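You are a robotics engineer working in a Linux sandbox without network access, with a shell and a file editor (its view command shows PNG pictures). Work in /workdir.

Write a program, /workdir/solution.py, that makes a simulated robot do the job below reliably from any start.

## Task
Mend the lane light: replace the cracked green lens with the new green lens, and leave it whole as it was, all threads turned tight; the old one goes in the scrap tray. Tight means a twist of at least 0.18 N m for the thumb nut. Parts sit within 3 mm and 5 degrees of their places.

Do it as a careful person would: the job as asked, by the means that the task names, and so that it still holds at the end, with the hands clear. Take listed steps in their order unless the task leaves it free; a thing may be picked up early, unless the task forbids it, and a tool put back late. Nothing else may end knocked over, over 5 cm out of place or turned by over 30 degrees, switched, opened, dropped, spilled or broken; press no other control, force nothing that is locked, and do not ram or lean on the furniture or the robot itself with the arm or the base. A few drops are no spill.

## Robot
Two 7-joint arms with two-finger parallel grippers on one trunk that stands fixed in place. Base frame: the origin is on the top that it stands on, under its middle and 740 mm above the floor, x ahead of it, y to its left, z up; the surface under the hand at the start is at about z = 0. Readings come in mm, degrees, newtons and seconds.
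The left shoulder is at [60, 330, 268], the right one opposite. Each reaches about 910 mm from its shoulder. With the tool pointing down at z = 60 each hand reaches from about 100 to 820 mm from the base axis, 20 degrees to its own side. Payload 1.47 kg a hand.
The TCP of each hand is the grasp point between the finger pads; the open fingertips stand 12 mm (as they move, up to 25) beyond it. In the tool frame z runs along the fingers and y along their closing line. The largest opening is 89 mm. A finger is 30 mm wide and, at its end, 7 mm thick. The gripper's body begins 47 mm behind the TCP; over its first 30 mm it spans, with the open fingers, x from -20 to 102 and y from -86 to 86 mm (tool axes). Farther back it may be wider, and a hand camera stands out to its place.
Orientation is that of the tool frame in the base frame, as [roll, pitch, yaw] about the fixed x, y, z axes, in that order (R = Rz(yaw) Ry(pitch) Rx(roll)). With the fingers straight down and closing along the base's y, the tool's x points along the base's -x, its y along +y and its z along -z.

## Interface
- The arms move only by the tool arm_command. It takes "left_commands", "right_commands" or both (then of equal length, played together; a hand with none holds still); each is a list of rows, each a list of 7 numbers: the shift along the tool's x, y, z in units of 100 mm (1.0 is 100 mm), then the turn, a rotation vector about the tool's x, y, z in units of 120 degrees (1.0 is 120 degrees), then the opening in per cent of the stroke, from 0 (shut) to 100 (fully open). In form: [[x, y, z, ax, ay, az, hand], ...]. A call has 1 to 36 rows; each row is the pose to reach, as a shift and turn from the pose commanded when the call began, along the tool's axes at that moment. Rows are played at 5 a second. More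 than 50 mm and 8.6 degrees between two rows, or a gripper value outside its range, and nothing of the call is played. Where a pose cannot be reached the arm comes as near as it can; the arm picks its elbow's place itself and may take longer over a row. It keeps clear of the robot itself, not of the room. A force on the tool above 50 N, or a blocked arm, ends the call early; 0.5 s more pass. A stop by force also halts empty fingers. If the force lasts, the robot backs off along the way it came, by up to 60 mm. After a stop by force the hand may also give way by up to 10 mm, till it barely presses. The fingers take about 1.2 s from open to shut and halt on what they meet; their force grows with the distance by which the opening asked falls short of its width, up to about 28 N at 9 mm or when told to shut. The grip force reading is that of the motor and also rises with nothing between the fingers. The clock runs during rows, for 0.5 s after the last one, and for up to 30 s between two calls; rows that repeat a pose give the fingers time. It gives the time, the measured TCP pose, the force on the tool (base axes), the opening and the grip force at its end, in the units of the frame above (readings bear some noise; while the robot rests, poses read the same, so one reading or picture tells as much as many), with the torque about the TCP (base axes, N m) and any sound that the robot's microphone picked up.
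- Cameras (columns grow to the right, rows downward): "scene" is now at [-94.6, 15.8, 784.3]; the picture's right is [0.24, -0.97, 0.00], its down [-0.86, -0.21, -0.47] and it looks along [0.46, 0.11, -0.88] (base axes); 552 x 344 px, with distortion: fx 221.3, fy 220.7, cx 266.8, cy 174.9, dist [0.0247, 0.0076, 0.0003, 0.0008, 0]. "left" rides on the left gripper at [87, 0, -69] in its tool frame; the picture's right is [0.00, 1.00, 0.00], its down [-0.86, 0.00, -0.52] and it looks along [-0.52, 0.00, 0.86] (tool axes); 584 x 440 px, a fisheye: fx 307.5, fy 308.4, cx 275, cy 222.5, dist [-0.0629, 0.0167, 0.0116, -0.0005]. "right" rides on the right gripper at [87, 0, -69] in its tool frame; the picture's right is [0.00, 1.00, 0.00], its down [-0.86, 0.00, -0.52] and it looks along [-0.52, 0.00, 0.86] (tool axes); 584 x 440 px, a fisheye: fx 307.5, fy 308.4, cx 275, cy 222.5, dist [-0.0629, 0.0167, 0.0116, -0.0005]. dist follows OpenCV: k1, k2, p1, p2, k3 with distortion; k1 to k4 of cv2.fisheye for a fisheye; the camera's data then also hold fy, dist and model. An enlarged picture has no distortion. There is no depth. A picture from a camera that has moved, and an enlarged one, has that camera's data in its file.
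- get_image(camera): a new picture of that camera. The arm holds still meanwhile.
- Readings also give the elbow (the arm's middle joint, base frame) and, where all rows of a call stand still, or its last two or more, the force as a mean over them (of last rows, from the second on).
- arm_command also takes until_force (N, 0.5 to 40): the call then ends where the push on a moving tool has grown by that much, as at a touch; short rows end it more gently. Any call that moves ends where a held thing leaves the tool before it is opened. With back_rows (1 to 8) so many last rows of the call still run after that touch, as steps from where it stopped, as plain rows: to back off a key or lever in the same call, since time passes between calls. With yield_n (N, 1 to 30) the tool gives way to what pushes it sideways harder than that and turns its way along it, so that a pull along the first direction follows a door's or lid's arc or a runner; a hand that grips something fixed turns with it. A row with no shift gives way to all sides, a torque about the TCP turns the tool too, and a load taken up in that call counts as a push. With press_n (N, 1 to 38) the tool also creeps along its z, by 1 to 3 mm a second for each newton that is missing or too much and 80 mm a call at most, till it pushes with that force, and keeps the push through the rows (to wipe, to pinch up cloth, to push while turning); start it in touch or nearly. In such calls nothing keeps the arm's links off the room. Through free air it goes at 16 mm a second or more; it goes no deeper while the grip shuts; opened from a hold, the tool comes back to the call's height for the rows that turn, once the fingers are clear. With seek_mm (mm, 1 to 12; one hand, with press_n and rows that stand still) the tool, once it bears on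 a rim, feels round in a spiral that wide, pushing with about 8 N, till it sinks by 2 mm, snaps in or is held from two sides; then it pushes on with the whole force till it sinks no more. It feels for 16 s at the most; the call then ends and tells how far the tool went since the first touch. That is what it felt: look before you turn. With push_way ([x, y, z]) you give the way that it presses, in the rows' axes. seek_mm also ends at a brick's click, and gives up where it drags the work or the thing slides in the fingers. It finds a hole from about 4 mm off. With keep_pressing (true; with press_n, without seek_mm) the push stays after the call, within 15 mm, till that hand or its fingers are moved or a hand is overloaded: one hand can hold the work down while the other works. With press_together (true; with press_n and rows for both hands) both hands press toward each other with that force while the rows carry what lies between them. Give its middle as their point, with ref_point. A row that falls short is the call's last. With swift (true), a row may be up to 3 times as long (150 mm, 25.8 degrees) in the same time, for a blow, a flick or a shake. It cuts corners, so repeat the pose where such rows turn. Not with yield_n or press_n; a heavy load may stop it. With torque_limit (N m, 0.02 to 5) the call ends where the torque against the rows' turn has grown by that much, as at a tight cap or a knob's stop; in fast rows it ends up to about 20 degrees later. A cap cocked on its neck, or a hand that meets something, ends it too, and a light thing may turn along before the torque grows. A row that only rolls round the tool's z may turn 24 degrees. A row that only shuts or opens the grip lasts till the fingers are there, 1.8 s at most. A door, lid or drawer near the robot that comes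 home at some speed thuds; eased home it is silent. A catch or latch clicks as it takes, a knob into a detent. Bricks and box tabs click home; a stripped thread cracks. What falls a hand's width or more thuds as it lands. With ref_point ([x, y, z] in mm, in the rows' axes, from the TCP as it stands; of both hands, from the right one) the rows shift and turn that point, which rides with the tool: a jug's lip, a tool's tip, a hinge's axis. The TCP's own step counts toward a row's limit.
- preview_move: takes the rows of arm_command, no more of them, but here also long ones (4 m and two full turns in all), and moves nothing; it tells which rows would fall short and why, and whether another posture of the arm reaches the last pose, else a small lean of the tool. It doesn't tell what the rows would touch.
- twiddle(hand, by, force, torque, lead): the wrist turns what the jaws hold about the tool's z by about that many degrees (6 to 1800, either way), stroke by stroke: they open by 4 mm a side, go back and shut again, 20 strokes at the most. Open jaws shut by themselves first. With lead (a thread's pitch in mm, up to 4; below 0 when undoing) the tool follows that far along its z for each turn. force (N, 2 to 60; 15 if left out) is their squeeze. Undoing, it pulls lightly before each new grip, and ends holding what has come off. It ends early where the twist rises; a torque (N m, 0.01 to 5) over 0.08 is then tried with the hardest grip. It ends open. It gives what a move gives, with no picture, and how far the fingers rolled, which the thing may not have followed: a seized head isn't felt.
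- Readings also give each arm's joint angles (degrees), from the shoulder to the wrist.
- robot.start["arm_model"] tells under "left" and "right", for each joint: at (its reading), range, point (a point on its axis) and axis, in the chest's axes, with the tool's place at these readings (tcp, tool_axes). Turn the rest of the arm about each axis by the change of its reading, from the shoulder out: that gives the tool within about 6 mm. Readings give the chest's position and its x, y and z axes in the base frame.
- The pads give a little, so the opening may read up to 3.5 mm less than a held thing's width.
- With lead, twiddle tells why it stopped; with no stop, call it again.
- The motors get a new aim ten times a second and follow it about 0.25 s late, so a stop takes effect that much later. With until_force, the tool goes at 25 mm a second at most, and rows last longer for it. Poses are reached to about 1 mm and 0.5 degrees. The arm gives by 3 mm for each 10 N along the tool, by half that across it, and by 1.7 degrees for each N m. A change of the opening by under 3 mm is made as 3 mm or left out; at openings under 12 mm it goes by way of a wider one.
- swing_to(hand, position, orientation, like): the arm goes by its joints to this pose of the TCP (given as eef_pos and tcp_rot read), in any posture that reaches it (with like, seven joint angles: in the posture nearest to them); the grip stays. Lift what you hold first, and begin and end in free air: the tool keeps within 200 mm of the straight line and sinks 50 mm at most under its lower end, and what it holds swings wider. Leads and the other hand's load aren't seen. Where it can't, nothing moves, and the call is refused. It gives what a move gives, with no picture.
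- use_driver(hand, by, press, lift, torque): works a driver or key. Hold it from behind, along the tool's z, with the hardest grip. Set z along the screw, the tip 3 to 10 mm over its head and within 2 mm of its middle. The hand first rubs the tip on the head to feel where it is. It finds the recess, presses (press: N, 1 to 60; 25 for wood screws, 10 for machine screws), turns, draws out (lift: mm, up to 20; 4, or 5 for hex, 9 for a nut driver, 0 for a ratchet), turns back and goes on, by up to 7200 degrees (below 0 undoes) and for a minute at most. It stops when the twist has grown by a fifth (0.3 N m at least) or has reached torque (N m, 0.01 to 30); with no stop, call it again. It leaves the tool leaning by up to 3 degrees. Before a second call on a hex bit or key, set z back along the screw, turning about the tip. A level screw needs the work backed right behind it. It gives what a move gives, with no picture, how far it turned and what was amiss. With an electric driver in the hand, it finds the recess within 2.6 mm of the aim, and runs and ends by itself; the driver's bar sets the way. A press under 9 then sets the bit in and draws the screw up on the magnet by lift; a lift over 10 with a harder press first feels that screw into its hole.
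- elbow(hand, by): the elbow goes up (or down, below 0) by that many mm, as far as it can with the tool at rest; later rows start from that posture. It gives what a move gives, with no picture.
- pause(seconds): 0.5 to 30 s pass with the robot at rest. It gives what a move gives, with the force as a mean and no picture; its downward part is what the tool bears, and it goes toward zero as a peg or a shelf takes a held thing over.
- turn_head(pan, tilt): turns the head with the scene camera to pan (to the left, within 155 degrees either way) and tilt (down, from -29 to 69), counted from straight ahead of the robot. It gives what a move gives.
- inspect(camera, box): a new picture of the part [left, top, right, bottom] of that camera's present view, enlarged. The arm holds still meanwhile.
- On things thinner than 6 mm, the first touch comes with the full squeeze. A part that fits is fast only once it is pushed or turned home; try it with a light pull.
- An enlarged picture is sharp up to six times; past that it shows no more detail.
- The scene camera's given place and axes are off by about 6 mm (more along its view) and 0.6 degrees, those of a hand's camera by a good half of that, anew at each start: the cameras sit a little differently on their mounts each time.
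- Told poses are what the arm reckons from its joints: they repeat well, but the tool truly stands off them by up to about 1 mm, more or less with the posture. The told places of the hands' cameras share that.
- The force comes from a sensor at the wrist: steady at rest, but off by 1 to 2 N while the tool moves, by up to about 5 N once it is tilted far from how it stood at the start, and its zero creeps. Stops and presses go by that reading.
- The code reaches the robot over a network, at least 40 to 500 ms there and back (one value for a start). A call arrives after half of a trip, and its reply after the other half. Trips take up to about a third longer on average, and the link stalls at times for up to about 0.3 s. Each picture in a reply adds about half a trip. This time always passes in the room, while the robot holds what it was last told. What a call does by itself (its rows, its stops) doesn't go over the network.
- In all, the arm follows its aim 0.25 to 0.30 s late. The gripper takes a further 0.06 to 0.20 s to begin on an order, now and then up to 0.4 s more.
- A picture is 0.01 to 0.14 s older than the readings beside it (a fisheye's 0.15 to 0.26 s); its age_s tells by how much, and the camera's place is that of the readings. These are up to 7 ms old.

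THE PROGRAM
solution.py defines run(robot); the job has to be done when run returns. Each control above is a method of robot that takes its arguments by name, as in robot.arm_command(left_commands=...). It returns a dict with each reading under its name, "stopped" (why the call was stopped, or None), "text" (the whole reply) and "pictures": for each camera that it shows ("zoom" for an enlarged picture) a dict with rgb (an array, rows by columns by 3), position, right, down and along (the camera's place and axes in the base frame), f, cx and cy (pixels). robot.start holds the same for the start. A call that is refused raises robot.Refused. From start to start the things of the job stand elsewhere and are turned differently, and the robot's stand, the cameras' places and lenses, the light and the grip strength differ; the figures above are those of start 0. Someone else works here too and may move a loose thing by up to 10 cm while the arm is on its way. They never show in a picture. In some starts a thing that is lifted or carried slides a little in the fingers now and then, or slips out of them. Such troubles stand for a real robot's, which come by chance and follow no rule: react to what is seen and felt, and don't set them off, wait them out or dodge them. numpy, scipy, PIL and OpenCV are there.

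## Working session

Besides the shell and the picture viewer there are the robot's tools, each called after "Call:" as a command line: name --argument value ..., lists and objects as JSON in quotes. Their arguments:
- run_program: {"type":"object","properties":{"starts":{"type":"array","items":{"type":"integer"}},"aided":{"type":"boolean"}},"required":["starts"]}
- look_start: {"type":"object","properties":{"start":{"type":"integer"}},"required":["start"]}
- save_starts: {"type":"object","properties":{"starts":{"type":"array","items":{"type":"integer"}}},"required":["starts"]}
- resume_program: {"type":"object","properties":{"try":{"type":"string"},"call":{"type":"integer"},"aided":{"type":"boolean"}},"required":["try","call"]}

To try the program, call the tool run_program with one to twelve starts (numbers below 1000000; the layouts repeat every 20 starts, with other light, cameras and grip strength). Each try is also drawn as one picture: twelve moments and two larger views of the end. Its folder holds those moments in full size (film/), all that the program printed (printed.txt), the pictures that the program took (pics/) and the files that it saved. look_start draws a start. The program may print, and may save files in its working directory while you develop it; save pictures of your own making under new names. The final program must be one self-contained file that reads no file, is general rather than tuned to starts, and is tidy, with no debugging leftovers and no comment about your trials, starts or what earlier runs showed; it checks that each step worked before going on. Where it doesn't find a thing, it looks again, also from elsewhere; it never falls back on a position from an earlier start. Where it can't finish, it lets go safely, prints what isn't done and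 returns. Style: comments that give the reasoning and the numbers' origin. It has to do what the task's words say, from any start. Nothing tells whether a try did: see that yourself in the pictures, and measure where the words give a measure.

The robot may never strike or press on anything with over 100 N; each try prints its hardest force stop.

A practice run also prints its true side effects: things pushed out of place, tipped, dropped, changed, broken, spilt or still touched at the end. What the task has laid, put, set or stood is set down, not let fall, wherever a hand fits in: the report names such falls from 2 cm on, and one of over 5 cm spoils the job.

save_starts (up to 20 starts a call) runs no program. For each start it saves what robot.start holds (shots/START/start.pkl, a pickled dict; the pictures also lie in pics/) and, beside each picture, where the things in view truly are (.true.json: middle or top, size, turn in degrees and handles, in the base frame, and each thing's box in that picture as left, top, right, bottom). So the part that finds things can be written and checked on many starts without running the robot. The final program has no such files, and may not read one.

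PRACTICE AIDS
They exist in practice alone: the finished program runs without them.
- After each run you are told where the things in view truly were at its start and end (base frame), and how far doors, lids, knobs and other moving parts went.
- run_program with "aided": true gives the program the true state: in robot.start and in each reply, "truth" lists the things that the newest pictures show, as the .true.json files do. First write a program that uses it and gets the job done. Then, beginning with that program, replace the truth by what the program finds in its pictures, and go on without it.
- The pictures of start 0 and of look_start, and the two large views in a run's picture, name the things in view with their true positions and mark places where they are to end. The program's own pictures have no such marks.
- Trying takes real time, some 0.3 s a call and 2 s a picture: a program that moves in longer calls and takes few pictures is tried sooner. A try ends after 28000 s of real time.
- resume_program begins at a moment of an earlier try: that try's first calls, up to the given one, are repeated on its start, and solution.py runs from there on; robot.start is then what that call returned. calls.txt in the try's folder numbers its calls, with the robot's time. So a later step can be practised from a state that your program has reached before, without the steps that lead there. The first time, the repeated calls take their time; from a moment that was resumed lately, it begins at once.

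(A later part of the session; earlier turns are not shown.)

```bash
cd /workdir && cat src/e_job.py && cat dev/z_dev.py dev/build.sh dev/L.py dev/sub.py dev/ctx.sh
```

```text
# ---------------------------------------------------------------------------------------------
# The job.
# ---------------------------------------------------------------------------------------------

# From above, the fingertips (22 to 25 mm beyond the TCP) stay 4 mm or more over what the part
# stands on. Over the red lens the palm would meet the stud at a rise of 39.
UPRIGHT = {NUT: Hold.at(29.0), DRUM: Hold.at(28.0), RED: Hold.at(43.0), GREEN: Hold.at(36.0)}
# The green lens sits too far down the post for that; the hand has to lean past the post.
LEANING = Hold.at(25.0, lean=40.0, back=8.0)
YAWS = np.arange(0.0, 360.0, 10.0)
TABLE = grid(np.arange(-50.0, 800.0, 4.0), np.arange(-750.0, 750.0, 4.0))


class Job:
    def __init__(self, robot):
        self.robot = robot
        self.arms = [Arm(robot, "left"), Arm(robot, "right")]
        self.nut = Part("thumb nut", NUT, 170.0)
        self.drum = Part("number drum", DRUM, 140.0)
        self.red = Part("red lens", RED, 98.0)
        self.old = Part("cracked lens", GREEN, 56.0)
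        self.new = Part("new lens", GREEN, 56.0, "lost")
        self.room = Room([arm.chain.shoulder for arm in self.arms],
                         [self.nut, self.drum, self.red, self.old, self.new])
        self.main = None                # the arm that works at the post
        self.head_error = np.zeros(3)
        self.todo = [
            ("find the light", self.find_light),
            ("find the tray, the leaflet and the new lens", self.survey),
            ("take off the thumb nut", lambda: self.bring(self.nut, "table")),
            ("take off the number drum", lambda: self.bring(self.drum, "table")),
            ("take off the red lens", lambda: self.bring(self.red, "table")),
            ("put the cracked lens in the tray", lambda: self.bring(self.old, "tray")),
            ("fit the new lens", lambda: self.bring(self.new, "post")),
            ("fit the red lens", lambda: self.bring(self.red, "post")),
            ("fit the number drum", lambda: self.bring(self.drum, "post")),
            ("fit the thumb nut", lambda: self.bring(self.nut, "post")),
            ("tighten the thumb nut", self.tighten),
            ("take the hands away", self.park)]

    # Getting about

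    def park(self, but=None):
        for arm in self.arms:
            if arm is not but:
                arm.park(self.room)

    def hover(self, arm, hold, foot, above, ease, yaws=YAWS):
        """Bring the hand above a place, at the easiest yaw at which the robot can go on down."""
        self.park(but=arm)
        for index in np.argsort(-ease)[:6]:
            if ease[index] <= 0:
                break
            tcp, turn = hold.pose(foot, yaws[index])
            try:
                arm.fly(self.room, tcp + above * UP, turn)
            except self.robot.Refused:
                continue
            if arm.reaches(tcp):
                if arm.tcp[2] > tcp[2] + above + 2:
                    arm.move(tcp + above * UP)
                return yaws[index]
        raise Mishap(f"the {arm.side} hand finds no free way down")

    def look_down(self, arm, xy, height, yaws=YAWS, lean=0.0):
        hold, foot = Hold.at(0.0, lean), at_height(xy, height)
        ease = self.room.ease(arm.chain, hold, foot, yaws, arm.gap)[0]
        self.hover(arm, hold, foot, 0.0, ease, yaws)
        return arm.look()

    def nearest_arm(self, xy):
        return min(self.arms, key=lambda arm: length(arm.chain.shoulder[:2] - xy[:2]))

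    # Finding things

    def head_view(self, pan):
        self.park()
        self.robot.turn_head(pan=pan, tilt=62)
        picture = self.robot.get_image(camera="scene")["pictures"]["scene"]
        return View(picture, self.head_error).balance((280.0, 0.0), 250.0)

    def all_views(self):
        """Ever more views of the table: the head's, then the hands', looking outward."""
        yield self.head_view(0)
        for reach, angle in grid((280.0, 430.0), (35.0, -35.0, 0.0)):
            xy = reach * heading(angle)
            try:
                yield self.look_down(self.nearest_arm(xy), xy, CRUISE[-1], angle + YAWS[15:22])
            except Mishap:
                continue

    def find_light(self):
        for view in self.all_views():
            xy, score = find_light(view, TABLE)
            self.main = self.nearest_arm(xy)
            if score > 0.15 and self.calibrate(xy):
                self.first_view = view
                shift = at_height(self.room.light - xy, 0.0)
                view.origin += shift
                if view.picture.get("model") != "fisheye":
                    self.head_error = shift
                for part in (self.nut, self.drum, self.red, self.old):
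                    part.foot = at_height(self.room.light, part.seat)
                return
        raise Mishap("the light is nowhere to be seen")

    def sight_nut(self, view, near):
        """The middle of the nut's top, taken to be where it is on the whole light."""
        def score(xy):
            tops = at_height(xy, self.nut.seat + NUT.height)
            drum = view.arc(at_height(xy, self.nut.seat), 23.0, -110, 110)
            return all_of(view.has("dark", view.arc(tops, 13.0)).mean(-1),
                          1 - view.has("dark", drum, 1.0).mean(-1),
                          0.5 + view.has("white", drum).mean(-1) / 2)
        xy, best = best_of(score, patch(near, 48, 3), (2, 2))
        return fit_rim(view, NUT, at_height(xy, self.nut.seat + NUT.height)) if best > 0.6 else None

    def calibrate(self, xy):
        """Find the post and the hand camera's error together: seen from all sides, the nut
        has to be in one place. The error alone would spoil a fit that has 0.8 mm of play."""
        arm, sights = self.main, []
        for first, height, lean in ((0, 295, 0), (12, 295, 0), (24, 295, 0), (24, 400, 0),
                                    (None, 305, LEANING.lean)):
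            yaws = YAWS if first is None else YAWS[first:first + 5]
            view = self.look_down(arm, xy, height, yaws, lean)
            top = self.sight_nut(view, xy)
            if top is not None:
                sights.append((view.origin, top - view.origin, arm.turn))
                xy = top[:2]
        if len(sights) < 3:
            return False

        def misses(guess):
            error, found = guess[2:], []
            for origin, ray, turn in sights:
                shift = turn @ error[:3]
                way = Rotation.from_rotvec(turn @ error[3:], degrees=True).apply(ray)
                found.extend((origin + shift + way * (ray[2] - shift[2]) / way[2])[:2] - guess[:2])
            # Each over its usual size: 0.4 mm for the arm's pose, 3 mm and 0.35 deg for the mount.
            return np.concatenate([np.array(found) / 0.4, error[:3] / 3.0, error[3:] / 0.35])

        fit = least_squares(misses, [*xy, *np.zeros(6)], loss="soft_l1", f_scale=2.0)
        self.room.light, arm.camera_error = fit.x[:2], fit.x[2:]
        note("calib", fit.x, fit.fun[:-6] * 0.4)
        return True

    def survey(self):
        room = self.room
        for view in itertools.chain([self.first_view], self.all_views()):
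            if room.tray is None:
                pose, score = find_tray(view, TABLE[::3])
                note("tray", pose, score)
                room.tray = pose if score > 0.55 else None
            if room.leaflet is None:
                pose, score = find_leaflet(view, TABLE[::3])
                note("leaflet", pose, score)
                room.leaflet = pose if score > 0.72 else None
            if room.tray is not None and room.leaflet is not None:
                if not self.sight(self.first_view, self.new, TABLE):
                    self.search(self.new)
                return
        raise Mishap("the tray or the leaflet is nowhere to be seen")

    def sight(self, view, part, places):
        """Look for a part on the free table among these places, and note where it is."""
        free = self.room.distance(at_height(places, 0.0), [part]) > 0
        foot, score = find_ring(view, part.shape, places[free])
        note("sight", part.name, foot, score)
        if score < 0.6:
            return False
        top = fit_rim(view, part.shape, foot + part.shape.height * UP)
        note("   rim", top)
        part.place, part.foot = "table", foot if top is None else at_height(top, 0.0)
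        return True

    def search(self, part):
        if not any(self.sight(view, part, TABLE) for view in self.all_views()):
            raise Mishap(f"the {part.name} is nowhere to be seen")

    def sight_tray(self, arm):
        """Look at the tray from close by; it may have been moved."""
        for _ in range(3):
            view = self.look_down(arm, self.room.tray, CRUISE[0])
            pose, score = find_tray(view, patch(self.room.tray, 140, 7))
            note("tray close", pose, score)
            moved = length(pose[:2] - self.room.tray[:2])
            if score > 0.55:
                self.room.tray = pose
                if moved < 40:
                    return
        raise Mishap("the tray is not where it was")

    # Moving parts

    def post_hold(self, part):
        return LEANING if part.shape is GREEN else UPRIGHT[part.shape]

    def ease(self, arm, hold, part, place, feet=None, yaws=YAWS):
        """How well the arm takes or leaves the part at a place, for each foot and yaw."""
        if feet is None:
            feet = (at_height(self.room.light, part.seat) if place == "post"
                    else at_height(self.room.tray, TRAY_FLOOR))
        ease = self.room.ease(arm.chain, hold, feet, yaws, self.opening(part, place), [part, place])
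        if place == "post" and (arm is not self.main or abs(hold.lean - self.post_hold(part).lean) > 15):
            return np.minimum(ease, -1.0)
        return ease

    @staticmethod
    def opening(part, place):
        return 2 * part.shape.radius + (12.0 if place == "tray" else 24.0)

    def route(self, part, goal):
        """The arm, the hold and the place for the next carry: to the goal if one grip does
        it, else to a free spot from which another grip or the other arm does."""
        holds = {UPRIGHT[part.shape], self.post_hold(part)}
        ways = [(arm, hold) for arm in self.arms for hold in holds]
        take = np.array([self.ease(*way, part, part.place, part.foot).max() for way in ways])
        leave = np.array([1.0 if goal == "table" else self.ease(*way, part, goal).max()
                          for way in ways])
        own = np.array([0.05 * (arm is self.main) for arm, _ in ways])
        direct = np.minimum(np.minimum(take, leave), 0.45)
        if goal != "table" and direct.max() > 0.3:
            return *ways[np.argmax(direct + own)], goal, None
        if goal == "table":
            leave = np.array([self.ease(*way, part, "post").max() for way in ways])
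        spots = self.room.free_spots([part])[:60]
        there = np.array([self.ease(*way, part, "table", spots, YAWS[::3]).max(1) for way in ways])
        onward = np.minimum(there, leave[:, None]).max(0)
        total = np.minimum(np.minimum(there, take[:, None]), onward)
        if total.size == 0 or total.max() <= 0:
            raise Mishap(f"no hand gets at the {part.name}")
        good = total >= min(total.max() - 0.1, 0.8)
        way, spot = np.unravel_index(np.argmax(good + own[:, None] - 1e-4 * np.arange(len(spots))),
                                     total.shape)
        return *ways[way], "table", spots[spot]

    def bring(self, part, goal):
        """Carry a part to the table, the tray or the post, whatever goes wrong on the way."""
        for _ in range(8):
            if part.place == "lost":
                self.search(part)
            if part.place == goal:
                return
            arm, hold, place, spot = self.route(part, goal)
            note("route", part.name, arm.side, hold.lean, place, spot)
            try:
                self.take(arm, hold, part, place)
                if place == "post":
                    self.fit(arm, hold, part)
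                else:
                    self.set_down(arm, hold, part, place, spot)
            except Mishap as mishap:
                print(f"{part.name}: {mishap}")
                self.recover(arm, hold, part)
        raise Mishap(f"the {part.name} did not get there in eight tries")

    def recover(self, arm, hold, part):
        arm.look()
        if part.place == "hand" and abs(arm.gap - 2 * part.shape.radius) <= 4:
            arm.rise(CRUISE[0], step=10.0)
            arm.look()
            spots = self.room.free_spots([part])[:60]
            ease = self.ease(arm, hold, part, "table", spots, YAWS[::3]).max(1)
            self.set_down(arm, hold, part, "table", spots[np.argmax(np.minimum(ease, 0.8))])
            return
        self.robot.get_image(camera="scene")
        arm.fingers(80.0)
        arm.rise(CRUISE[1])
        view = self.look_down(arm, arm.tcp, CRUISE[1])
        if part.place != "post":
            part.place = "lost"
            seat = at_height(self.room.light, part.seat)
            if ring_score(view, part.shape, seat) > 0.6:
                part.place, part.foot = "post", seat
            else:
                self.sight(view, part, patch(arm.tcp, 300, 4))

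    def holds(self, arm, part):
        if abs(arm.gap - 2 * part.shape.radius) > 4:
            raise Mishap("it is not between the fingers")

    def take(self, arm, hold, part, bound_for):
        """Grip a part and lift it clear. One that stands loose is looked at just before."""
        self.park(but=arm)
        arm.fingers(self.opening(part, part.place))
        for _ in range(4):
            expected = part.foot
            ease = self.ease(arm, hold, part, part.place, part.foot)[0]
            if part is self.drum and bound_for == "post":
                ease = np.minimum(ease, self.ease(arm, hold, part, "post", None, YAWS - part.turned)[0])
            above = 50.0 if part.place == "post" else 80.0 + 0.4 * hold.lean
            yaw = self.hover(arm, hold, part.foot, above, ease)
            if part.place != "post" and not self.sight(arm.look(), part, patch(part.foot, 140, 4)):
                raise Mishap("it is not where it was")
            if length(part.foot - expected) < 12:
                break
        tcp, _ = hold.pose(part.foot, yaw)
        if above > 50:
            arm.move(tcp + 50 * UP)
        arm.move(tcp, step=5.0, until_force=6)
        if part is self.nut and part.place == "post":
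            self.unscrew(arm, hold)
        arm.fingers(0.0)
        self.holds(arm, part)
        note_look(arm, "gripped")
        part.turned -= arm.yaw
        part.place = "hand"
        arm.rise(CRUISE[0], step=20.0)
        self.holds(arm, part)
        note_look(arm, "lifted")

    def let_go(self, arm, hold, part, place):
        part.place, part.foot = place, arm.tcp + arm.turn @ hold.foot
        part.turned += arm.yaw
        arm.fingers(self.opening(part, place))
        arm.rise(CRUISE[0])

    def set_down(self, arm, hold, part, place, foot):
        if place == "tray":
            self.sight_tray(arm)
            foot = at_height(self.room.tray, TRAY_FLOOR)
        yaw = self.hover(arm, hold, foot, 50.0, self.ease(arm, hold, part, place, foot)[0])
        self.holds(arm, part)
        tcp, _ = hold.pose(foot, yaw)
        arm.feel(tcp - 5 * UP, until_force=4)
        self.holds(arm, part)
        note("set down", arm.tcp - tcp)
        if arm.tcp[2] > tcp[2] + 12:
            raise Mishap("something is in the way under it")
        self.let_go(arm, hold, part, place)
        part.foot = foot

    def fit(self, arm, hold, part):
        """Lower a part over the post to its seat, or the nut onto the start of its thread."""
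        yaws = np.array([-part.turned]) if part is self.drum else YAWS
        seat = at_height(self.room.light, part.seat)
        ease = self.ease(arm, hold, part, "post", seat, yaws)[0]
        yaw = self.hover(arm, hold, seat, STUD_TOP + 15 - part.seat, ease, yaws)
        self.holds(arm, part)
        note_look(arm, "over post")
        tcp, turn = hold.pose(seat, yaw)
        if part is self.nut:
            arm.move(tcp + (STUD_TOP + 2 - part.seat) * UP, step=3.0, until_force=4)
            arm.feel(*arm.aim, press_n=6, seek_mm=5)
            note("nut on", arm.tcp - tcp)
            if abs(arm.tcp[2] - tcp[2] - 6) > 3:
                raise Mishap("it did not find the stud")
            part.place, part.foot = "post", arm.tcp + arm.turn @ hold.foot
            return
        # The post's cone (168 down to 160) centres the bore; the hand gives way to it.
        arm.feel(tcp + (172 - part.seat) * UP, step=5.0, until_force=6)
        arm.feel(tcp + (152 - part.seat) * UP, step=2.0, until_force=20, yield_n=2.5)
        note("cone", arm.tcp - tcp)
        arm.feel(at_height(arm.tcp, tcp[2] - 4), until_force=10, yield_n=2.5)
        note("seat", arm.tcp - tcp)
        if arm.tcp[2] > tcp[2] + 3:
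            raise Mishap("it sticks on the post")
        self.let_go(arm, hold, part, "post")
        part.foot = seat

    # The thumb nut

    def unscrew(self, arm, hold):
        """Undo the nut till the hand holds it free. The hand drifts, so it is centred anew."""
        foot = self.nut.foot
        for _ in range(8):
            _, rolled = arm.twiddle(-1800, 0.6)
            if arm.opening == 0:
                arm.rise(arm.tcp[2] + 12, step=3.0, until_force=12)
                return
            foot = at_height(foot, min(foot[2] + rolled / 360, self.nut.seat + 6))
            arm.move(*hold.pose(foot, arm.yaw))
        raise Mishap("it does not come off its thread")

    def tighten(self):
        arm, hold, foot = self.main, UPRIGHT[NUT], self.nut.foot
        for _ in range(8):
            stopped, rolled = arm.twiddle(1800, 0.3)
            foot = at_height(foot, max(foot[2] - rolled / 360, self.nut.seat))
            arm.move(*hold.pose(foot, arm.yaw))
            if stopped and self.twist(arm) > 0.22:
                break
        else:
            raise Mishap("the nut does not get tight")
        arm.rise(CRUISE[0])
        top = self.sight_nut(arm.look(), self.room.light)
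        note("final nut", top, self.room.light)

    def twist(self, arm):
        """The twist (N m) that the nut bears without turning on, tried up to about 0.3."""
        arm.fingers(0.0)
        start, rest = arm.aim, arm.moment[2]
        for _ in range(8):
            arm.move(arm.aim[0], arm.aim[1] @ Rotation.from_euler("z", 1.5, degrees=True).as_matrix())
            twist = arm.moment[2] - rest
            note("twist", twist, rest)
            if twist > 0.27:
                break
        arm.fingers(self.opening(self.nut, "post"))
        arm.move(*start)
        return twist


def run(robot):
    job = Job(robot)
    try:
        while job.todo:
            note("==", job.todo[0][0])
            job.todo[0][1]()
            job.todo.pop(0)
        print("Done.")
    except (Mishap, robot.Refused) as trouble:
        print(f"Stopped: {trouble}. Not done: " + "; ".join(name for name, _ in job.todo) + ".")


# ---- dev hooks
import time, traceback
np.set_printoptions(precision=2, suppress=True, linewidth=200)
_LOG = open("log.txt", "w")
_T = [0.0]
def note(*a):
    a = [round(float(x), 2) if isinstance(x, (float, np.floating)) else x for x in a]
    print(f"[{_T[0]:.0f}]", *a, file=_LOG, flush=True)
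def note_look(arm, what):
    note("look", what); arm.look()
_print = print
class _Proxy:
    def __init__(s, r):
        s._r = r; s.start = r.start; s.Refused = r.Refused; s.n = 0; s.seen = {}; s.last = r.start; s.pics = []
    def __getattr__(s, name):
        f = getattr(s._r, name)
        def call(**kw):
            s.n += 1
            opts = {k: (np.round(v[-1][:3], 2).tolist() + [round(v[-1][6])] if k.endswith("commands") else np.round(v, 1).tolist() if isinstance(v, list) else v) for k, v in kw.items()}
            try:
                r = f(**kw)
            except s.Refused as e:
                note("  #", s.n, name, opts, "REFUSED", e); raise
            _T[0] = r.get("t", _T[0])
            side = kw.get("hand") or kw.get("camera") or ("left" if "left_commands" in kw else "right")
            msg = ""
            if side + "_eef_pos" in r:
                s.last = r
                msg = f"p {r[side+'_eef_pos']} gap {r[side+'_finger_gap']} F {r[side+'_contact_force']}"
                if name == "swing_to": msg += f" q {r[side+'_joint angles']}"
            if name == "preview_move": msg = r["text"]
            if name == "twiddle": msg += f" rolled {r.get('fingers rolled')}"
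            snd = [l for l in r["text"].split("\n") if "sound" in l or "hear" in l]
            note("  #", s.n, name, opts, msg, "STOP " + r["stopped"] if r.get("stopped") else "", *(["SOUND"] + snd if snd else []))
            if name in ("get_image", "inspect"):
                t = r.get("truth") or []
                t = t["things"] if isinstance(t, dict) else t
                for x in t:
                    v = (x.get("centre", x.get("top")), x["yaw"], x.get("tilt"))
                    if x["name"] == "scrap tray": v = (v[0][:2], v[1])
                    if s.seen.get(x["name"]) != v:
                        note("      truth", x["name"], *v)
                    s.seen[x["name"]] = v
                p = dict(list(r["pictures"].values())[0])
                p["rgb"] = cv2.imencode(".png", p["rgb"])[1]
                s.pics.append(dict(n=s.n, cam=side, pic=p, truth=t, tcp=s.last.get(side + "_eef_pos"), rot=s.last.get(side + "_tcp_rot"), gap=s.last.get(side + "_finger_gap")))
            return r
        return call
_run = run
def run(robot):
    global print
    import pickle
    def print(*a, **k):
        _print(*a, **k)
        if "file" not in k: note("PRINT", *a)
    p = _Proxy(robot)
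    try:
        _run(p)
    except Exception:
        print(traceback.format_exc())
    pickle.dump(p.pics, open("pics.pkl", "wb"))
    _LOG.close()
#!/bin/bash
cd /workdir
if [ "$1" = final ]; then cat src/*.py | grep -v -E '^\s*note(_look)?\(' > solution.py; else cat src/*.py dev/z_dev.py $2 > solution.py; fi
python -m py_compile solution.py && wc -l solution.py; rm -rf __pycache__
import pickle,json,time,sys,glob,os
os.chdir('/workdir')
exec(''.join(open(f).read() for f in sorted(glob.glob('src/*.py'))))
np.set_printoptions(precision=2,suppress=True,linewidth=200)
sys.path.insert(0,'dev')
from mont import mont
def note(*a): pass
def pics(run):
    P=pickle.load(open(glob.glob(f'runs/{run}/pics.pkl')[0],'rb')); out={}
    err=np.zeros(6); main=None
    for l in open(glob.glob(f'runs/{run}/log.txt')[0]):
        if '] calib' in l: err=np.array(l.split('[')[2].split(']')[0].split(),float)[2:]
    for p in P:
        p['pic']['rgb']=cv2.imdecode(p['pic']['rgb'],1); p['T']={x['name']:x for x in p['truth']}
        if p['rot'] is not None:
            p['turn']=Rotation.from_euler('xyz',p['rot'],degrees=True).as_matrix(); p['tcp']=np.array(p['tcp'])
            main=main or p['cam']
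        p['err']=err if p['cam']==main else np.zeros(6); p['run']=run
        out[p['n']]=p
    return out
def view(p):
    if p['cam']=='scene': return View(p['pic']).balance((280,0),250)
    return fake(p).look()
def fake(p):
    from types import SimpleNamespace as N
    a=Arm.__new__(Arm); a.side=p['cam']; a.robot=N(get_image=lambda camera:{'pictures':{camera:p['pic']}})
    a.turn,a.tcp,a.gap,a.camera_error=p['turn'],p['tcp'],p['gap'],p['err']; a.opening=0 if a.gap<57 else a.gap
    return a
def show(ims,cols=3,sc=1):
    out=[]
    for im in ims:
        lab=''
        if isinstance(im,tuple): im,lab=im
        if isinstance(im,dict): im,lab=im['pic']['rgb'],f"{im['run']} {im['n']} {lab}"
        im=np.ascontiguousarray(im[:,:,::-1]).astype(np.uint8)
        if sc!=1: im=cv2.resize(im,None,fx=sc,fy=sc,interpolation=cv2.INTER_AREA if sc<1 else cv2.INTER_CUBIC)
        cv2.putText(im,str(lab),(3,14),0,0.45,(0,255,255),1); out.append(im)
    cv2.imwrite('dev/v.png',mont(out,cols))
def sub(f,*pairs):
    f='/workdir/'+f; s=open(f).read()
    for a,b in zip(pairs[::2],pairs[1::2]):
        if isinstance(a,tuple):
            i=s.index(a[0]); j=s.index(a[1],i) if a[1] else len(s); s=s[:i]+b+s[j:]
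        else:
            assert s.count(a)==1,(s.count(a),a); s=s.replace(a,b)
    open(f,'w').write(s)
#!/bin/bash
# ctx.sh run before after [nth]
n=$(grep -n "PRINT" /workdir/runs/$1/log.txt | sed -n "${4:-1}p" | cut -d: -f1)
echo "--- $1"; sed -n "$((n-$2>0?n-$2:1)),$((n+$3))p" /workdir/runs/$1/log.txt | sed -E "s/'//g; s/_commands//; s/arm_command/cmd/; s/\.0([],}])/\1/g; s/, /,/g; s/like: \[[^]]*\],//; s/position: \[[^]]*\],//" | cut -c1-${W:-210}
```

```bash
cd /workdir && cat dev/t_ring.py dev/t_held.py dev/t_plan.py dev/t_survey.py && sed -n '/def fit_rim/,/^def find_light/p' dev/src_v1/b_vision.py && ls runs/011_start0 && cat runs/011_start0/printed.txt | head -30
```

```text
exec(open('/workdir/dev/L.py').read())
H={'green lens':GREEN,'cracked green lens':GREEN,'red lens':RED,'number drum':DRUM,'thumb nut':NUT}
res={k:[] for k in H}
for d in sorted(glob.glob(f'runs/{sys.argv[1]}')):
    run=d[5:]; P=pics(run); known={}
    for i,(n,p) in enumerate(P.items()):
        known.update(p['T'])
        low=p['cam']!='scene' and p['tcp'][2]<150 and p['tcp'][2]>90
        if (not low and i%2) or p['cam']=='scene' or p['turn'][2,2]>-.9 or p['tcp'][2]<90: continue
        v=view(p); pos=lambda k:np.array(known[k].get('centre',known[k].get('top')))
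        if 'leaflet' not in known: continue
        parts={k:Part(k,s,0,'table',pos(k)-s.height/2*UP) for k,s in H.items()}
        room=Room([np.array([60,330.,268]),np.array([60,-330.,268])],list(parts.values())); room.light=pos('red lens')[:2] if i<5 else room.light if 0 else None
        room.light=np.array(list(P.values())[0]['T']['red lens']['centre'][:2])
        room.tray=np.array([*pos('scrap tray')[:2],known['scrap tray']['yaw']]); y=known['leaflet']['yaw']; room.leaflet=np.array([*(pos('leaflet')[:2]-96.5*heading(y+90)[:2]),y])
        for k,s in H.items():
            if k[0]=='c': continue
            feet=at_height(patch(p['tcp'],300,4),0.); feet=feet[room.distance(feet,[parts[k]])>0]
            c=pos(k); uv=v.pixels(c); vis=k in p['T'] and c[2]<30 and 30<uv[0]<550 and 30<uv[1]<250 and length(c[:2]-p['tcp'][:2])<280 and length(c-p['tcp'])>60
            ts=None
            if vis:
                f,a,ts=find_ring(v,s,feet[length(feet[:,:2]-c[:2])<30],True); e=length(f[:2]-c[:2]) if a[2]>.5 else 99
            if c[2]>30 and length(c-p['tcp'])<60: continue
            t0=time.time(); f,a,fs=find_ring(v,s,feet[length(v.pixels(feet)-uv)>20] if c[2]>30 else feet[length(feet[:,:2]-c[:2])>60],True)
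            res[k].append((run,n,ts,e if vis else None,fs,low,f,a))
print(time.time()-t0)
for k,r in res.items():
    if not r: continue
    for low in (True,False):
        t=sorted([(round(x[2],2),x[0][9:],x[1]) for x in r if x[2] is not None and x[5]==low]); e=np.array([x[3] for x in r if x[2] is not None and x[5]==low])
        if t: print(k,low,len(t),'true low',t[:4],'med',t[len(t)//2][0],'err',np.percentile(e,[50,90,100]))
    print('   false',sorted([(round(x[4],2),x[0][9:],x[1],x[6][:2].round().tolist(),int(x[7][2])) for x in r])[::-1][:5])
exec(open('/workdir/dev/L.py').read())
H={'green lens':GREEN,'red lens':RED,'number drum':DRUM,'thumb nut':NUT}
res={k:[] for k in H}; rng=np.random.default_rng(0); N=[]
def note(*a): N.append(a[1:])
for d in sorted(glob.glob(f'runs/{sys.argv[1]}')):
    run=d[5:]; P=pics(run); ref=None
    for n,p in P.items():
        if p['cam']=='scene' or p['tcp'][2]<150: continue
        for k,s in H.items():
            if k in p['T'] and length(np.array(p['T'][k]['centre'])-p['tcp'])<35 and abs(p['gap']-2*s.radius)<5:
                c=np.array(p['T'][k]['centre']); v=view(p); t0=time.time()
                l=p['turn'].T@(c-p['tcp']); l[1]=0; l[[0,2]]+=rng.uniform(-8,8,2)
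                f,tilt,sc=find_held(v,s,p['tcp']+p['turn']@l,UP,p['turn'])
                e=f-c; res[k].append((e@unit(p['turn'][:,0]*[1,1,0]),e[2],tilt,sc,p['T'][k]['tilt']))
                if length(e)>2.5 or abs(tilt)>3: print(run,n,k,np.array(res[k][-1]))
                if s is DRUM:
                    w,im=numeral(v,f,UP)
                    if ref is None: ref=im
                    else: same_way_up(im,ref); N[-1]+=(wrap(bearing(w)-p['T'][k]['yaw']-45,90),)
print(time.time()-t0)
for k,r in res.items():
    r=np.array(r); print(k,len(r),'mean',r.mean(0),'sd',r.std(0),'minscore',r[:,3].min())
print(np.array(N).T)
import pickle,json,time,sys
exec(''.join(open('src/'+f).read() for f in ['a_head.py','b_vision.py','c_plan.py']))
np.set_printoptions(precision=2,suppress=True,linewidth=200)
for s in range(20):
    d=pickle.load(open(f'shots/{s}/start.pkl','rb'))
    T={x['name']:x for c in ['scene','left','right'] for x in json.load(open(f'shots/{s}/pics/000_{c}.true.json'))['things']}
    pos=lambda n:np.array(T[n].get('centre',T[n].get('top'))[:2])
    ch={k:Chain(d['arm_model'][k],np.array(d['chest position'])) for k in ('left','right')}
    new=Part('new',GREEN,56,'table',at_height(pos('green lens'),0))
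    room=Room([c.shoulder for c in ch.values()],[new]); room.light=pos('thumb nut'); room.tray=np.array([*pos('scrap tray'),T['scrap tray']['yaw']])
    if 'leaflet' in T: y=T['leaflet']['yaw']; room.leaflet=np.array([*(pos('leaflet')-96.5*heading(y+90)[:2]),y])
    else:
        v=View(d['pictures']['scene']).balance([280,0],250); room.leaflet=find_leaflet(v,grid(np.arange(0,800,4.),np.arange(-750,750,4.))[::3])[0]
    yaws=np.arange(0,360,10.); L=Hold.at(25,40,8); V=Hold.at(28)
    t0=time.time(); out=''
    for k,c in ch.items():
        out+=' | '+k[0]
        for n,h,f,g,but in [('postV',V,at_height(room.light,140),80,['post']),('postL',L,at_height(room.light,56),80,['post']),('newL',L,new.foot,80,[new]),('trayL',L,at_height(room.tray,4),68,['tray'])]:
            e=room.ease(c,h,f,yaws,g,but)[0]; out+=f' {n} {e.max():.2f}@{yaws[e.argmax()]:.0f}({(e>0.3).sum()})'
    sp=room.free_spots()
    print(s,out,len(sp),sp[0][:2],round(time.time()-t0,2))
import pickle,json,time,sys
exec(open('src/a_head.py').read()+open('src/b_vision.py').read())
np.set_printoptions(precision=1,suppress=True,linewidth=200)
for s in map(int,sys.argv[1:]):
    d=pickle.load(open(f'shots/{s}/start.pkl','rb'))
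    T={x['name']:x for c in ['scene','left','right'] for x in json.load(open(f'shots/{s}/pics/000_{c}.true.json'))['things']}
    t0=time.time()
    v=View(d['pictures']['scene']).balance([280,0],250)
    places=grid(np.arange(0,800,4.),np.arange(-750,750,4.))
    pos=lambda n:np.array(T[n].get('centre',T[n].get('top'))[:2])
    l,ls=find_light(v,places)
    far=places[length(places-l)>70]
    g,gs=find_ring(v,GREEN,far)
    t,ts=find_tray(v,places[::3]); f,fs=find_leaflet(v,places[::3])
    fe=(f[:2]+96.5*heading(f[2]+90)[:2]-pos('leaflet'),round(wrap(f[2]-T['leaflet']['yaw']))) if 'leaflet' in T else f
    print(s,'light',l-pos('thumb nut'),round(ls,2),'lens',g[:2]-pos('green lens'),round(gs,2),'tray',t[:2]-pos('scrap tray'),round(wrap(t[2]-T['scrap tray']['yaw'],180)),round(ts,2),'leaf',*fe,round(fs,2),round(time.time()-t0,1))
def fit_rim(view, shape, top):
    """The exact middle of a level end face, from the edge of its far half, which is the half
    that stands against something else than the part's own side. None if that edge isn't round."""
    sign = 1.0 if shape.face == "dark" else -1.0
    brightness = np.log(view.rgb.max(-1))
    for window in (5.0, 2.0):
        spokes = view.arc(top, 1.0, 75, 285, 64) - top
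        radii = shape.radius + np.arange(-window, window, 0.1)
        profile = view.sample(brightness, top + radii[:, None, None] * spokes)
        rise = np.nan_to_num(sign * (profile[8:] - profile[:-8]))
        peak = np.maximum(rise - 0.7 * rise.max(0), 0.0) + 1e-9
        peak *= np.abs(np.arange(len(rise))[:, None] - rise.argmax(0)) <= 8
        edge = (top + ((radii[4:-4] @ peak) / peak.sum(0))[:, None] * spokes)[rise.max(0) > 0.04]
        if len(edge) < 24:
            return None
        fit = least_squares(lambda xy: length(edge[:, :2] - xy) - shape.radius, top[:2],
                            loss="cauchy", f_scale=0.4)
        top = at_height(fit.x, top[2])
    return top if np.sum(np.abs(fit.fun) < 0.9) >= 36 else None


calls.txt
film
film.png
log.txt
pics
pics.pkl
printed.txt
solution.py
Done.
```

View /workdir/start0/pics/000_scene.png

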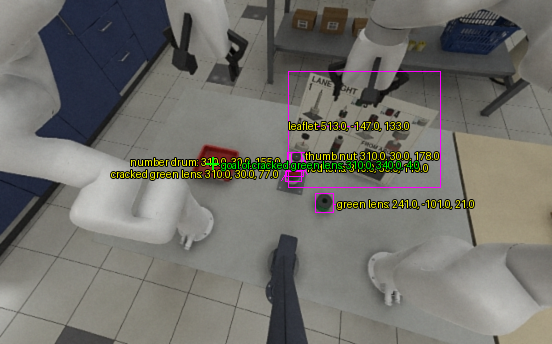

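View /workdir/runs/011_start0/film.png

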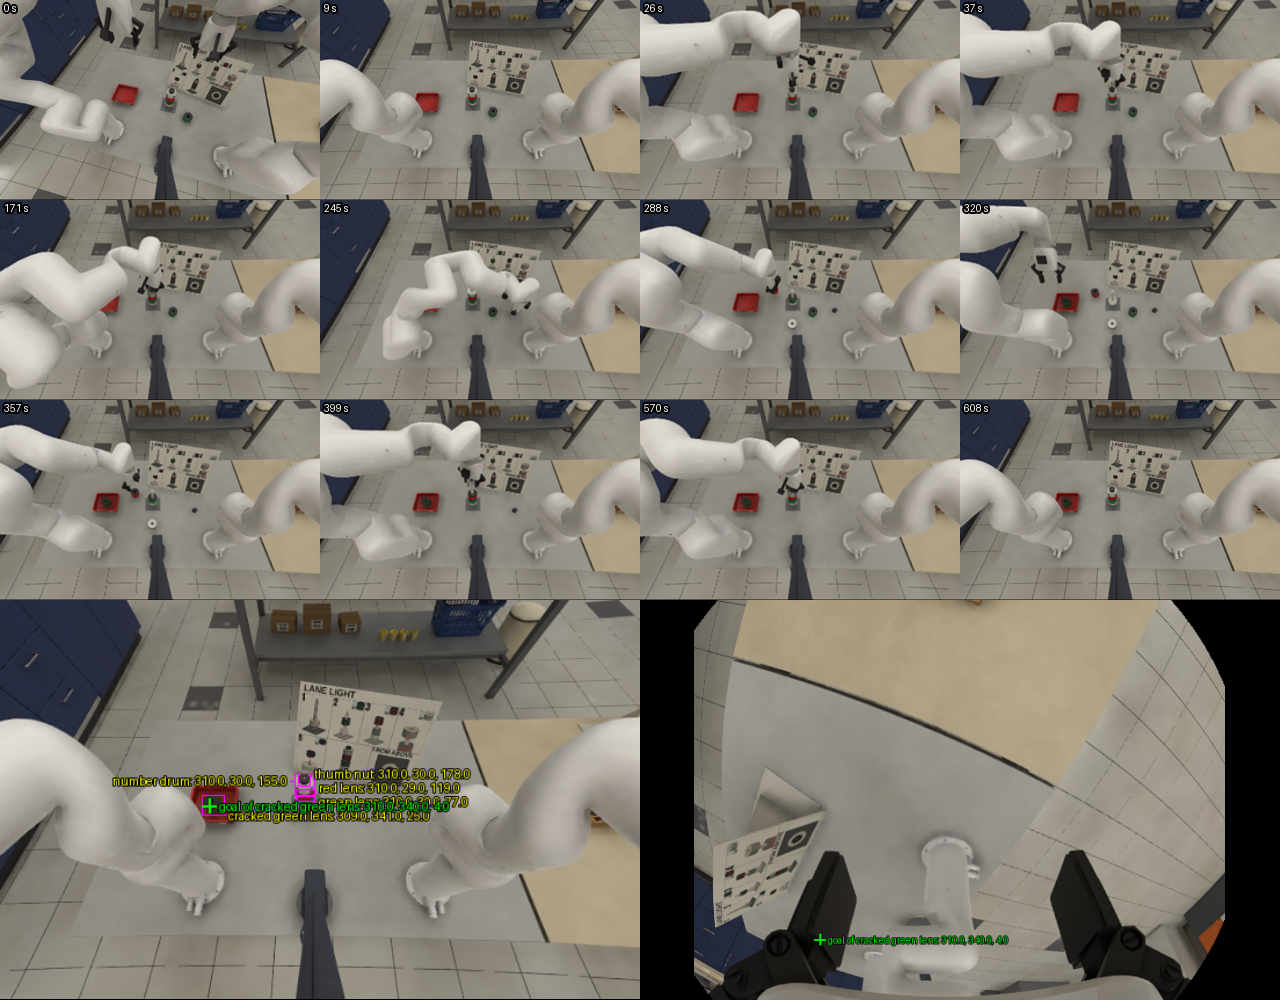

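```bash
cd /workdir && ls runs/00[2-8]*/pics | head -80; W=170 dev/ctx.sh 011_start0 400 0 | head -150
```

```text
runs/002_start0/pics:
000_left.json
000_left.png
000_right.json
000_right.png
000_scene.json
000_scene.png
001_zoom.json
001_zoom.png
002_zoom.json
002_zoom.png
003_zoom.json
003_zoom.png
004_zoom.json
004_zoom.png
005_zoom.json
005_zoom.png
007_right.json
007_right.png
008_zoom.json
008_zoom.png
010_right.json
010_right.png
011_zoom.json
011_zoom.png
016_right.json
016_right.png
017_zoom.json
017_zoom.png
018_zoom.json
018_zoom.png

runs/003_start0/pics:
000_left.json
000_left.png
000_right.json
000_right.png
000_scene.json
000_scene.png
005_right.json
005_right.png
006_zoom.json
006_zoom.png
009_right.json
009_right.png
010_zoom.json
010_zoom.png
013_right.json
013_right.png
014_zoom.json
014_zoom.png
017_right.json
017_right.png
018_zoom.json
018_zoom.png

runs/004_start0/pics:
021_right.json
021_right.png
022_zoom.json
022_zoom.png
024_left.json
024_left.png
025_zoom.json
025_zoom.png
026_left.json
026_left.png
027_zoom.json
027_zoom.png
030_left.json
030_left.png
031_zoom.json
031_zoom.png
038_right.json
038_right.png
039_zoom.json
039_zoom.png
042_right.json
042_right.png
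043_zoom.json
--- 011_start0
[0] == find the light
[4]   # 1 swing_to {hand: left,orientation: [180,0,65]} p [220,674.6,449.7] gap 88.8 F [-0.1,0.1,-0.1] q [-62.6,-14.3,-2,94.9,-0.4,99.4,0.5] 
[7]   # 2 swing_to {hand: right,orientation: [180,0,-65]} p [219.9,-674.7,449.9] gap 88.8 F [0.3,0,0.3] q [-62.1,-14.2,-2.5,94.9,-0.4,99.4,0.6] 
[9]   # 3 turn_head {pan: 0,tilt: 62} p [220.3,-674.5,449.9] gap 88.8 F [0.2,0.1,0.1] 
[9]   # 4 get_image {camera: scene}  
[9]       truth green lens [241,-101,21] -176.0 0
[9]       truth red lens [310,30,119] -90.0 0
[9]       truth number drum [310,30,155] -90.0 0
[9]       truth thumb nut [310,30,178] -90.0 0
[9]       truth cracked green lens [310,30,77] -90.0 0
[9]       truth scrap tray [310,340] -90.0
[12]   # 5 swing_to {hand: left,orientation: [180,0,0]} p [305.6,16.3,334.4] gap 88.8 F [0.1,0.3,0.1] q [49.6,-15.6,1.9,115.6,0.7,80.1,51.4] 
[12]   # 6 preview_move {left: [0,-0,0.4,100]} every row is in reach 
[14]   # 7 cmd {left: [0,-0,0.4,100]} p [306.2,17.1,294.6] gap 88.8 F [0,0.1,-0.1] 
[14]   # 8 get_image {camera: left}  
[14]       truth leaflet [513,-147,133] -103.0 0
[15]   # 9 cmd {left: [0,0,-0.4,100]} p [305.9,17,335.8] gap 88.8 F [0.1,0.5,0.1] 
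[19]   # 10 swing_to {hand: left,orientation: [180,0,160]} p [309.5,27.8,334.7] gap 88.8 F [0,0.2,0.2] q [52.8,-17,-2.1,116.8,-0.5,80,-149] 
[19]   # 11 preview_move {left: [0,-0,0.4,100]} every row is in reach 
[20]   # 12 cmd {left: [0,-0,0.4,100]} p [309.6,28.3,295] gap 88.8 F [0.6,0.1,0] 
[20]   # 13 get_image {camera: left}  
[22]   # 14 cmd {left: [0,0,-0.4,100]} p [310.1,28.1,335.4] gap 88.8 F [0.1,0,-0.2] 
[25]   # 15 swing_to {hand: left,orientation: [180,0,-80]} p [310,31.8,334.7] gap 88.8 F [0.1,0.1,0] q [49.9,-17.4,0.1,117.2,-0.1,80.3,-29.9] 
[25]   # 16 preview_move {left: [0,-0,0.4,100]} every row is in reach 
[26]   # 17 cmd {left: [0,-0,0.4,100]} p [309.8,32,295.1] gap 88.8 F [0.4,-0.1,0] 
[26]   # 18 get_image {camera: left}  
[27]   # 19 cmd {left: [0,0,-0.4,100]} p [310.3,32.4,334.5] gap 88.8 F [0.1,0.1,0.1] 
[28]   # 20 swing_to {hand: left,orientation: [180,0,-120]} p [308.3,29.9,399.9] gap 88.8 F [0.2,0.1,0.1] q [53.9,-15.7,-2.8,104.9,-0.8,90.6,-69.1] 
[28]   # 21 preview_move {left: [0,0,0,100]} every row is in reach 
[28]   # 22 get_image {camera: left}  
[32]   # 23 swing_to {hand: left,orientation: [180,40,0]} p [308.5,31,335.3] gap 88.8 F [-0.6,-0.6,1.1] q [40.9,7.4,-6.5,93.5,24,112.2,36.8] 
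[32]   # 24 preview_move {left: [0.19,-0,0.23,100]} every row is in reach 
[33]   # 25 cmd {left: [0.19,-0,0.23,100]} p [307.7,31.1,304.8] gap 88.8 F [-0.1,-0.8,1.1] 
[33]   # 26 get_image {camera: left}  
[33] calib [309.92  30.16   1.01  -1.11  -1.46   0.17  -0.12   0.08] [-0.13 -0.17 -0.03  0.14  0.35  0.02 -0.11 -0.02 -0.06  0.03]
[33] == find the tray,the leaflet and the new lens
[33] tray [307.6  334.47  89.42] 0.72
[33] leaflet [ 421.27 -123.41  255.77] 0.99
[33] sight new lens [ 239.42 -101.      0.  ] 0.87
[33]    rim [ 236.31 -100.26   42.  ]
[33] == take off the thumb nut
[33] route thumb nut left 0.0 table [ 259.92 -244.84    0.  ]
[36]   # 27 cmd {left: [0,0,0,62]} p [307.8,31.2,305.1] gap 56.0 F [-0.3,-0.7,1] 
[37]   # 28 swing_to {hand: left,orientation: [180,0,-30]} p [310.3,29.8,260.2] gap 56.0 F [0.3,0.2,0.3] q [47.6,-16.1,2.3,128.2,0.7,68.1,19.4] 
[37]   # 29 preview_move {left: [0,-0,0.61,62]} every row is in reach 
[38]   # 30 cmd {left: [0,-0,0.11,62]} p [310,30.1,248.3] gap 56.0 F [0.2,0.1,-0.2] 
[41]   # 31 cmd {left: [0,-0,0.5,62],until_force: 6} p [309.8,29.9,199.4] gap 56.0 F [0.3,0.3,0.1] 
[108]   # 32 twiddle {hand: left,by: -1800,force: 20,torque: 0.6,lead: -1} p [310.6,30.2,201.9] gap 48.0 F [0.3,0.1,-0.1] rolled -860.0 
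[109]   # 33 cmd {left: [0,-0.01,0.01,54]} p [309.7,29.9,201.9] gap 48.0 F [0.6,0.3,-0.3] 
[171]   # 34 twiddle {hand: left,by: -1800,force: 20,torque: 0.6,lead: -1} p [310.1,30.3,204.5] gap 48.0 F [0,0.3,0] rolled -760.0 
[172]   # 35 cmd {left: [0,-0,0.01,54]} p [310,29.8,203.3] gap 48.0 F [0.5,0.5,0] 
[232]   # 36 twiddle {hand: left,by: -1800,force: 20,torque: 0.6,lead: -1} p [310.6,29.6,211] gap 32.0 F [0.1,0.5,-0.1] rolled -720.0 STOP it has come off its thread and 
[234]   # 37 cmd {left: [0,0,-0.12,0],until_force: 12} p [310.2,30.1,222.9] gap 32.0 F [0.4,0.4,-0.4] 
[234] look gripped
[234]   # 38 get_image {camera: left}  
[234]       truth thumb nut [310,30,202] 89.0 0
[235]   # 39 cmd {left: [0,0,-0.37,0]} p [310.1,30.4,259.8] gap 32.0 F [0.3,0.4,-0.4] 
[235] look lifted
[235]   # 40 get_image {camera: left}  
[235]       truth thumb nut [310,30,238] 89.0 0
[238]   # 41 swing_to {hand: left,orientation: [180,0,60]} p [260.2,-245.5,259.4] gap 32.0 F [0.5,0.4,0] q [71,27.6,-0.2,74.6,0,77.8,130.6] 
[238]   # 42 preview_move {left: [0,-0,2.31,0]} every row is in reach 
[240]   # 43 cmd {left: [0,-0,1.81,0]} p [259.9,-244.9,78.5] gap 32.0 F [0.3,0.5,-0.4] 
[243]   # 44 cmd {left: [0,-0,0.55,0],until_force: 4} p [260.2,-245.5,29.2] gap 32.0 F [0.2,0.2,0.3] STOP stopped in row 15 (left hand): the force on the tool changed by 
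[243] set down [ 0.28 -0.66  0.2 ]
[245]   # 45 cmd {left: [0,0,0,62]} p [260.2,-245.5,29.2] gap 56.0 F [0.2,0.4,0.2] 
[247]   # 46 cmd {left: [0,-0,-2.31,62]} p [260,-244.8,260.6] gap 56.0 F [-0.1,0.3,-0.3] 
[247] == take off the number drum
[247] route number drum left 0.0 table [159.92  30.16   0.  ]
[249]   # 47 cmd {left: [0,0,0,90]} p [259.9,-244.8,260.1] gap 80.0 F [0,0.5,0] 
[252]   # 48 swing_to {hand: left,orientation: [180,0,-30]} p [310.2,31,260] gap 80.0 F [0,0.6,-0.1] q [49,-16.6,1,128.7,0.3,67.7,19.7] 
[252]   # 49 preview_move {left: [0,-0,0.92,90]} every row is in reach 
[253]   # 50 cmd {left: [0,-0,0.42,90]} p [309.4,30.6,217.9] gap 80.0 F [0.4,0.5,-0.1] 
[256]   # 51 cmd {left: [0,-0,0.5,90],until_force: 6} p [310.3,30,167.6] gap 80.0 F [0.2,0.1,0.2] 
[258]   # 52 cmd {left: [0,0,0,0]} p [310.3,30,167.9] gap 56.0 F [0.2,0,0.2] 
[258] look gripped
[258]   # 53 get_image {camera: left}  
[258]       truth thumb nut [259,-246,9] -1.0 0
[260]   # 54 cmd {left: [0,0,-0.92,0]} p [309.8,30.5,260] gap 56.0 F [0.5,0.6,-0.3] 
[260] look lifted
[260]   # 55 get_image {camera: left}  
[260]       truth number drum [309,30,247] -90.0 0
[263]   # 56 swing_to {hand: left,orientation: [180,0,50]} p [160,30.1,260.1] gap 56.0 F [0.6,0.5,-0.3] q [70.5,-31.6,0.8,140.6,0.7,71.1,120.8] 
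[263]   # 57 preview_move {left: [0,-0,2.32,0]} every row is in reach 
[265]   # 58 cmd {left: [0,-0,1.82,0]} p [160.1,30,77.9] gap 56.0 F [0.2,0.6,-0.2] 
[268]   # 59 cmd {left: [0,-0,0.55,0],until_force: 4} p [160.3,29.3,27.8] gap 56.0 F [0.2,0.1,0.8] STOP stopped in row 15 (left hand): the force on the tool changed by as
[268] set down [ 0.38 -0.86 -0.2 ]
[270]   # 60 cmd {left: [0,0,0,90]} p [160.2,29.4,27.8] gap 80.0 F [0.5,0.6,0] 
[272]   # 61 cmd {left: [-0,-0,-2.32,90]} p [160.4,30.3,259.8] gap 80.0 F [0.5,0.5,-0.3] 
[272] == take off the red lens
[272] route red lens left 0.0 table [384.92 155.16   0.  ]
[275]   # 62 swing_to {hand: left,orientation: [180,0,-30]} p [310.3,30.3,259.5] gap 80.0 F [0.6,0.2,-0.2] q [49.2,-16.2,0.9,128.3,0.3,68,19.8] 
[275]   # 63 preview_move {left: [0,-0,1.19,90]} every row is in reach 
[276]   # 64 cmd {left: [0,-0,0.69,90]} p [309.8,30.4,190.9] gap 80.0 F [0.4,0.4,-0.2] 
[279]   # 65 cmd {left: [0,-0,0.5,90],until_force: 6} p [310,30,141.2] gap 80.0 F [0.3,0.2,0] 
[281]   # 66 cmd {left: [0,0,0,0]} p [309.9,29.9,141.4] gap 56.0 F [0.3,0.1,0.2] 
[281] look gripped
[281]   # 67 get_image {camera: left}  
[281]       truth number drum [160,30,15] -10.0 0
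[283]   # 68 cmd {left: [0,0,-1.19,0]} p [309.8,30.8,260.2] gap 56.0 F [0.2,0.2,-0.1] 
[283] look lifted
[283]   # 69 get_image {camera: left}  
[283]       truth red lens [310,30,238] -90.0 0
[286]   # 70 swing_to {hand: left,orientation: [-180,0,70]} p [385.3,155.4,260.1] gap 56.0 F [0,0.5,-0.4] q [27.1,-20.6,1,132.1,0.4,68.5,97.9] 
[286]   # 71 preview_move {left: [0,-0,2.17,0]} every row is in reach 
[288]   # 72 cmd {left: [0,-0,1.67,0]} p [384.5,155.4,92.5] gap 56.0 F [0.4,0.4,-0.5] 
[291]   # 73 cmd {left: [0,-0,0.55,0],until_force: 4} p [385.3,154.8,43.2] gap 56.0 F [0.3,0.5,0.3] STOP stopped in row 15 (left hand): the force on the tool changed by a
[291] set down [ 0.38 -0.36  0.2 ]
[292]   # 74 cmd {left: [0,0,0,90]} p [385.4,154.7,43.2] gap 80.0 F [0.3,0.4,-0.2] 
[294]   # 75 cmd {left: [0,0,-2.17,90]} p [385.3,154.6,260.3] gap 80.0 F [0.3,0.5,-0.3] 
[294] == put the cracked lens in the tray
[294] route cracked lens left 40.0 tray None
[297]   # 76 swing_to {hand: left,orientation: [180,40,-70]} p [311.7,25.8,260.2] gap 80.0 F [1.9,-0.8,0.9] q [55.3,17.3,1.3,91.2,-9.5,110.3,-13.5] 
[297]   # 77 preview_move {left: [1.11,-0,1.32,90]} every row is in reach 
[299]   # 78 cmd {left: [0.79,-0,0.94,90]} p [311.6,25.3,136.8] gap 80.0 F [2.4,-1.2,0.8] 
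[302]   # 79 cmd {left: [0.32,-0,0.38,90],until_force: 6} p [311.5,25.3,87.2] gap 80.0 F [2.2,-0.9,0.7] 
[304]   # 80 cmd {left: [0,0,0,0]} p [311.6,25.2,87.2] gap 54.8 F [1.9,-0.9,1] 
[304] look gripped
[304]   # 81 get_image {camera: left}  
[304]       truth red lens [385,155,21] 10.0 0
[307]   # 82 cmd {left: [-1.11,0,-1.32,0]} p [311.2,25.2,260.7] gap 54.8 F [1.9,-1.1,0.2] 
[307] look lifted
[307]   # 83 get_image {camera: left}  
[307]       truth cracked green lens [309,30,250] -90.0 0
[309]   # 84 swing_to {hand: left,orientation: [180,0,20]} p [307.5,334.8,259.6] gap 54.8 F [0.3,0.3,-0.2] q [-1,-47.1,0,149.8,0,77.5,19.1] 
[309]   # 85 preview_move {left: [0,0,0,0]} every row is in reach 
[309]   # 86 get_image {camera: left}  
[309]       truth cracked green lens [310,336,249] -5.0 40
[309] tray close [309.11 341.13  90.3 ] 1.0
[311]   # 87 swing_to {hand: left,orientation: [180,40,0]} p [314.6,341.3,259.7] gap 54.8 F [-0.2,-0.4,0.5] q [-0.8,-8,-0.8,121.9,-1,106.2,-1.4] 
[311]   # 88 preview_move {left: [1.45,-0,1.72,0]} every row is in reach 
[312]   # 89 cmd {left: [1.12,-0,1.34,0]} p [314.2,341.2,85] gap 54.8 F [-0.3,-0.4,0.5] 
[316]   # 90 cmd {left: [0.35,-0,0.42,0],until_force: 4} p [314.5,341.1,35.2] gap 54.8 F [-0.1,-0.3,1.8] STOP stopped in row 15 (left hand): the force on the tool changed
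[316] set down [ 0.25 -0.03  0.07]
[317]   # 91 cmd {left: [0,0,0,77]} p [314.5,341.1,35.2] gap 68.0 F [-0.2,-0.3,1] 
[319]   # 92 cmd {left: [-1.45,0,-1.72,77]} p [314.3,341.3,260.5] gap 68.0 F [-0.2,-0.4,0.8] 
[319] == fit the new lens
[319] route new lens left 40.0 post None
[320]   # 93 cmd {left: [0,0,0,90]} p [314.4,341.3,260.5] gap 80.0 F [-0.1,-0.3,0.9] 
[323]   # 94 swing_to {hand: left,orientation: [180,40,-50]} p [239.7,-104.1,259.8] gap 80.0 F [1.5,-0.7,1.1] q [61.1,35.3,2.3,64.3,8.3,119.1,15.1] 
[323]   # 95 preview_move {left: [1.47,-0,1.75,90]} every row is in reach 
[326]   # 96 cmd {left: [0.85,-0,1.02,90]} p [240.1,-104.3,127.4] gap 80.0 F [1.4,-1.1,1.3] 
[326]   # 97 get_image {camera: left}  
[326]       truth cracked green lens [309,341,25] -20.0 0
[326] sight new lens [240.4  -99.95   0.  ] 1.0
[326]    rim [ 241.23 -100.7    42.  ]
[327]   # 98 cmd {left: [0.32,-0.03,0.33,90]} p [244.4,-104.2,81] gap 80.0 F [1.6,-1.4,1.2] 
[330]   # 99 cmd {left: [0.32,-0,0.38,90],until_force: 6} p [244.1,-104.7,31.3] gap 80.0 F [1.5,-1,1.3] 
[332]   # 100 cmd {left: [0,0,0,0]} p [244.2,-104.8,31.5] gap 55.6 F [1.4,-1.2,1.6] 
```

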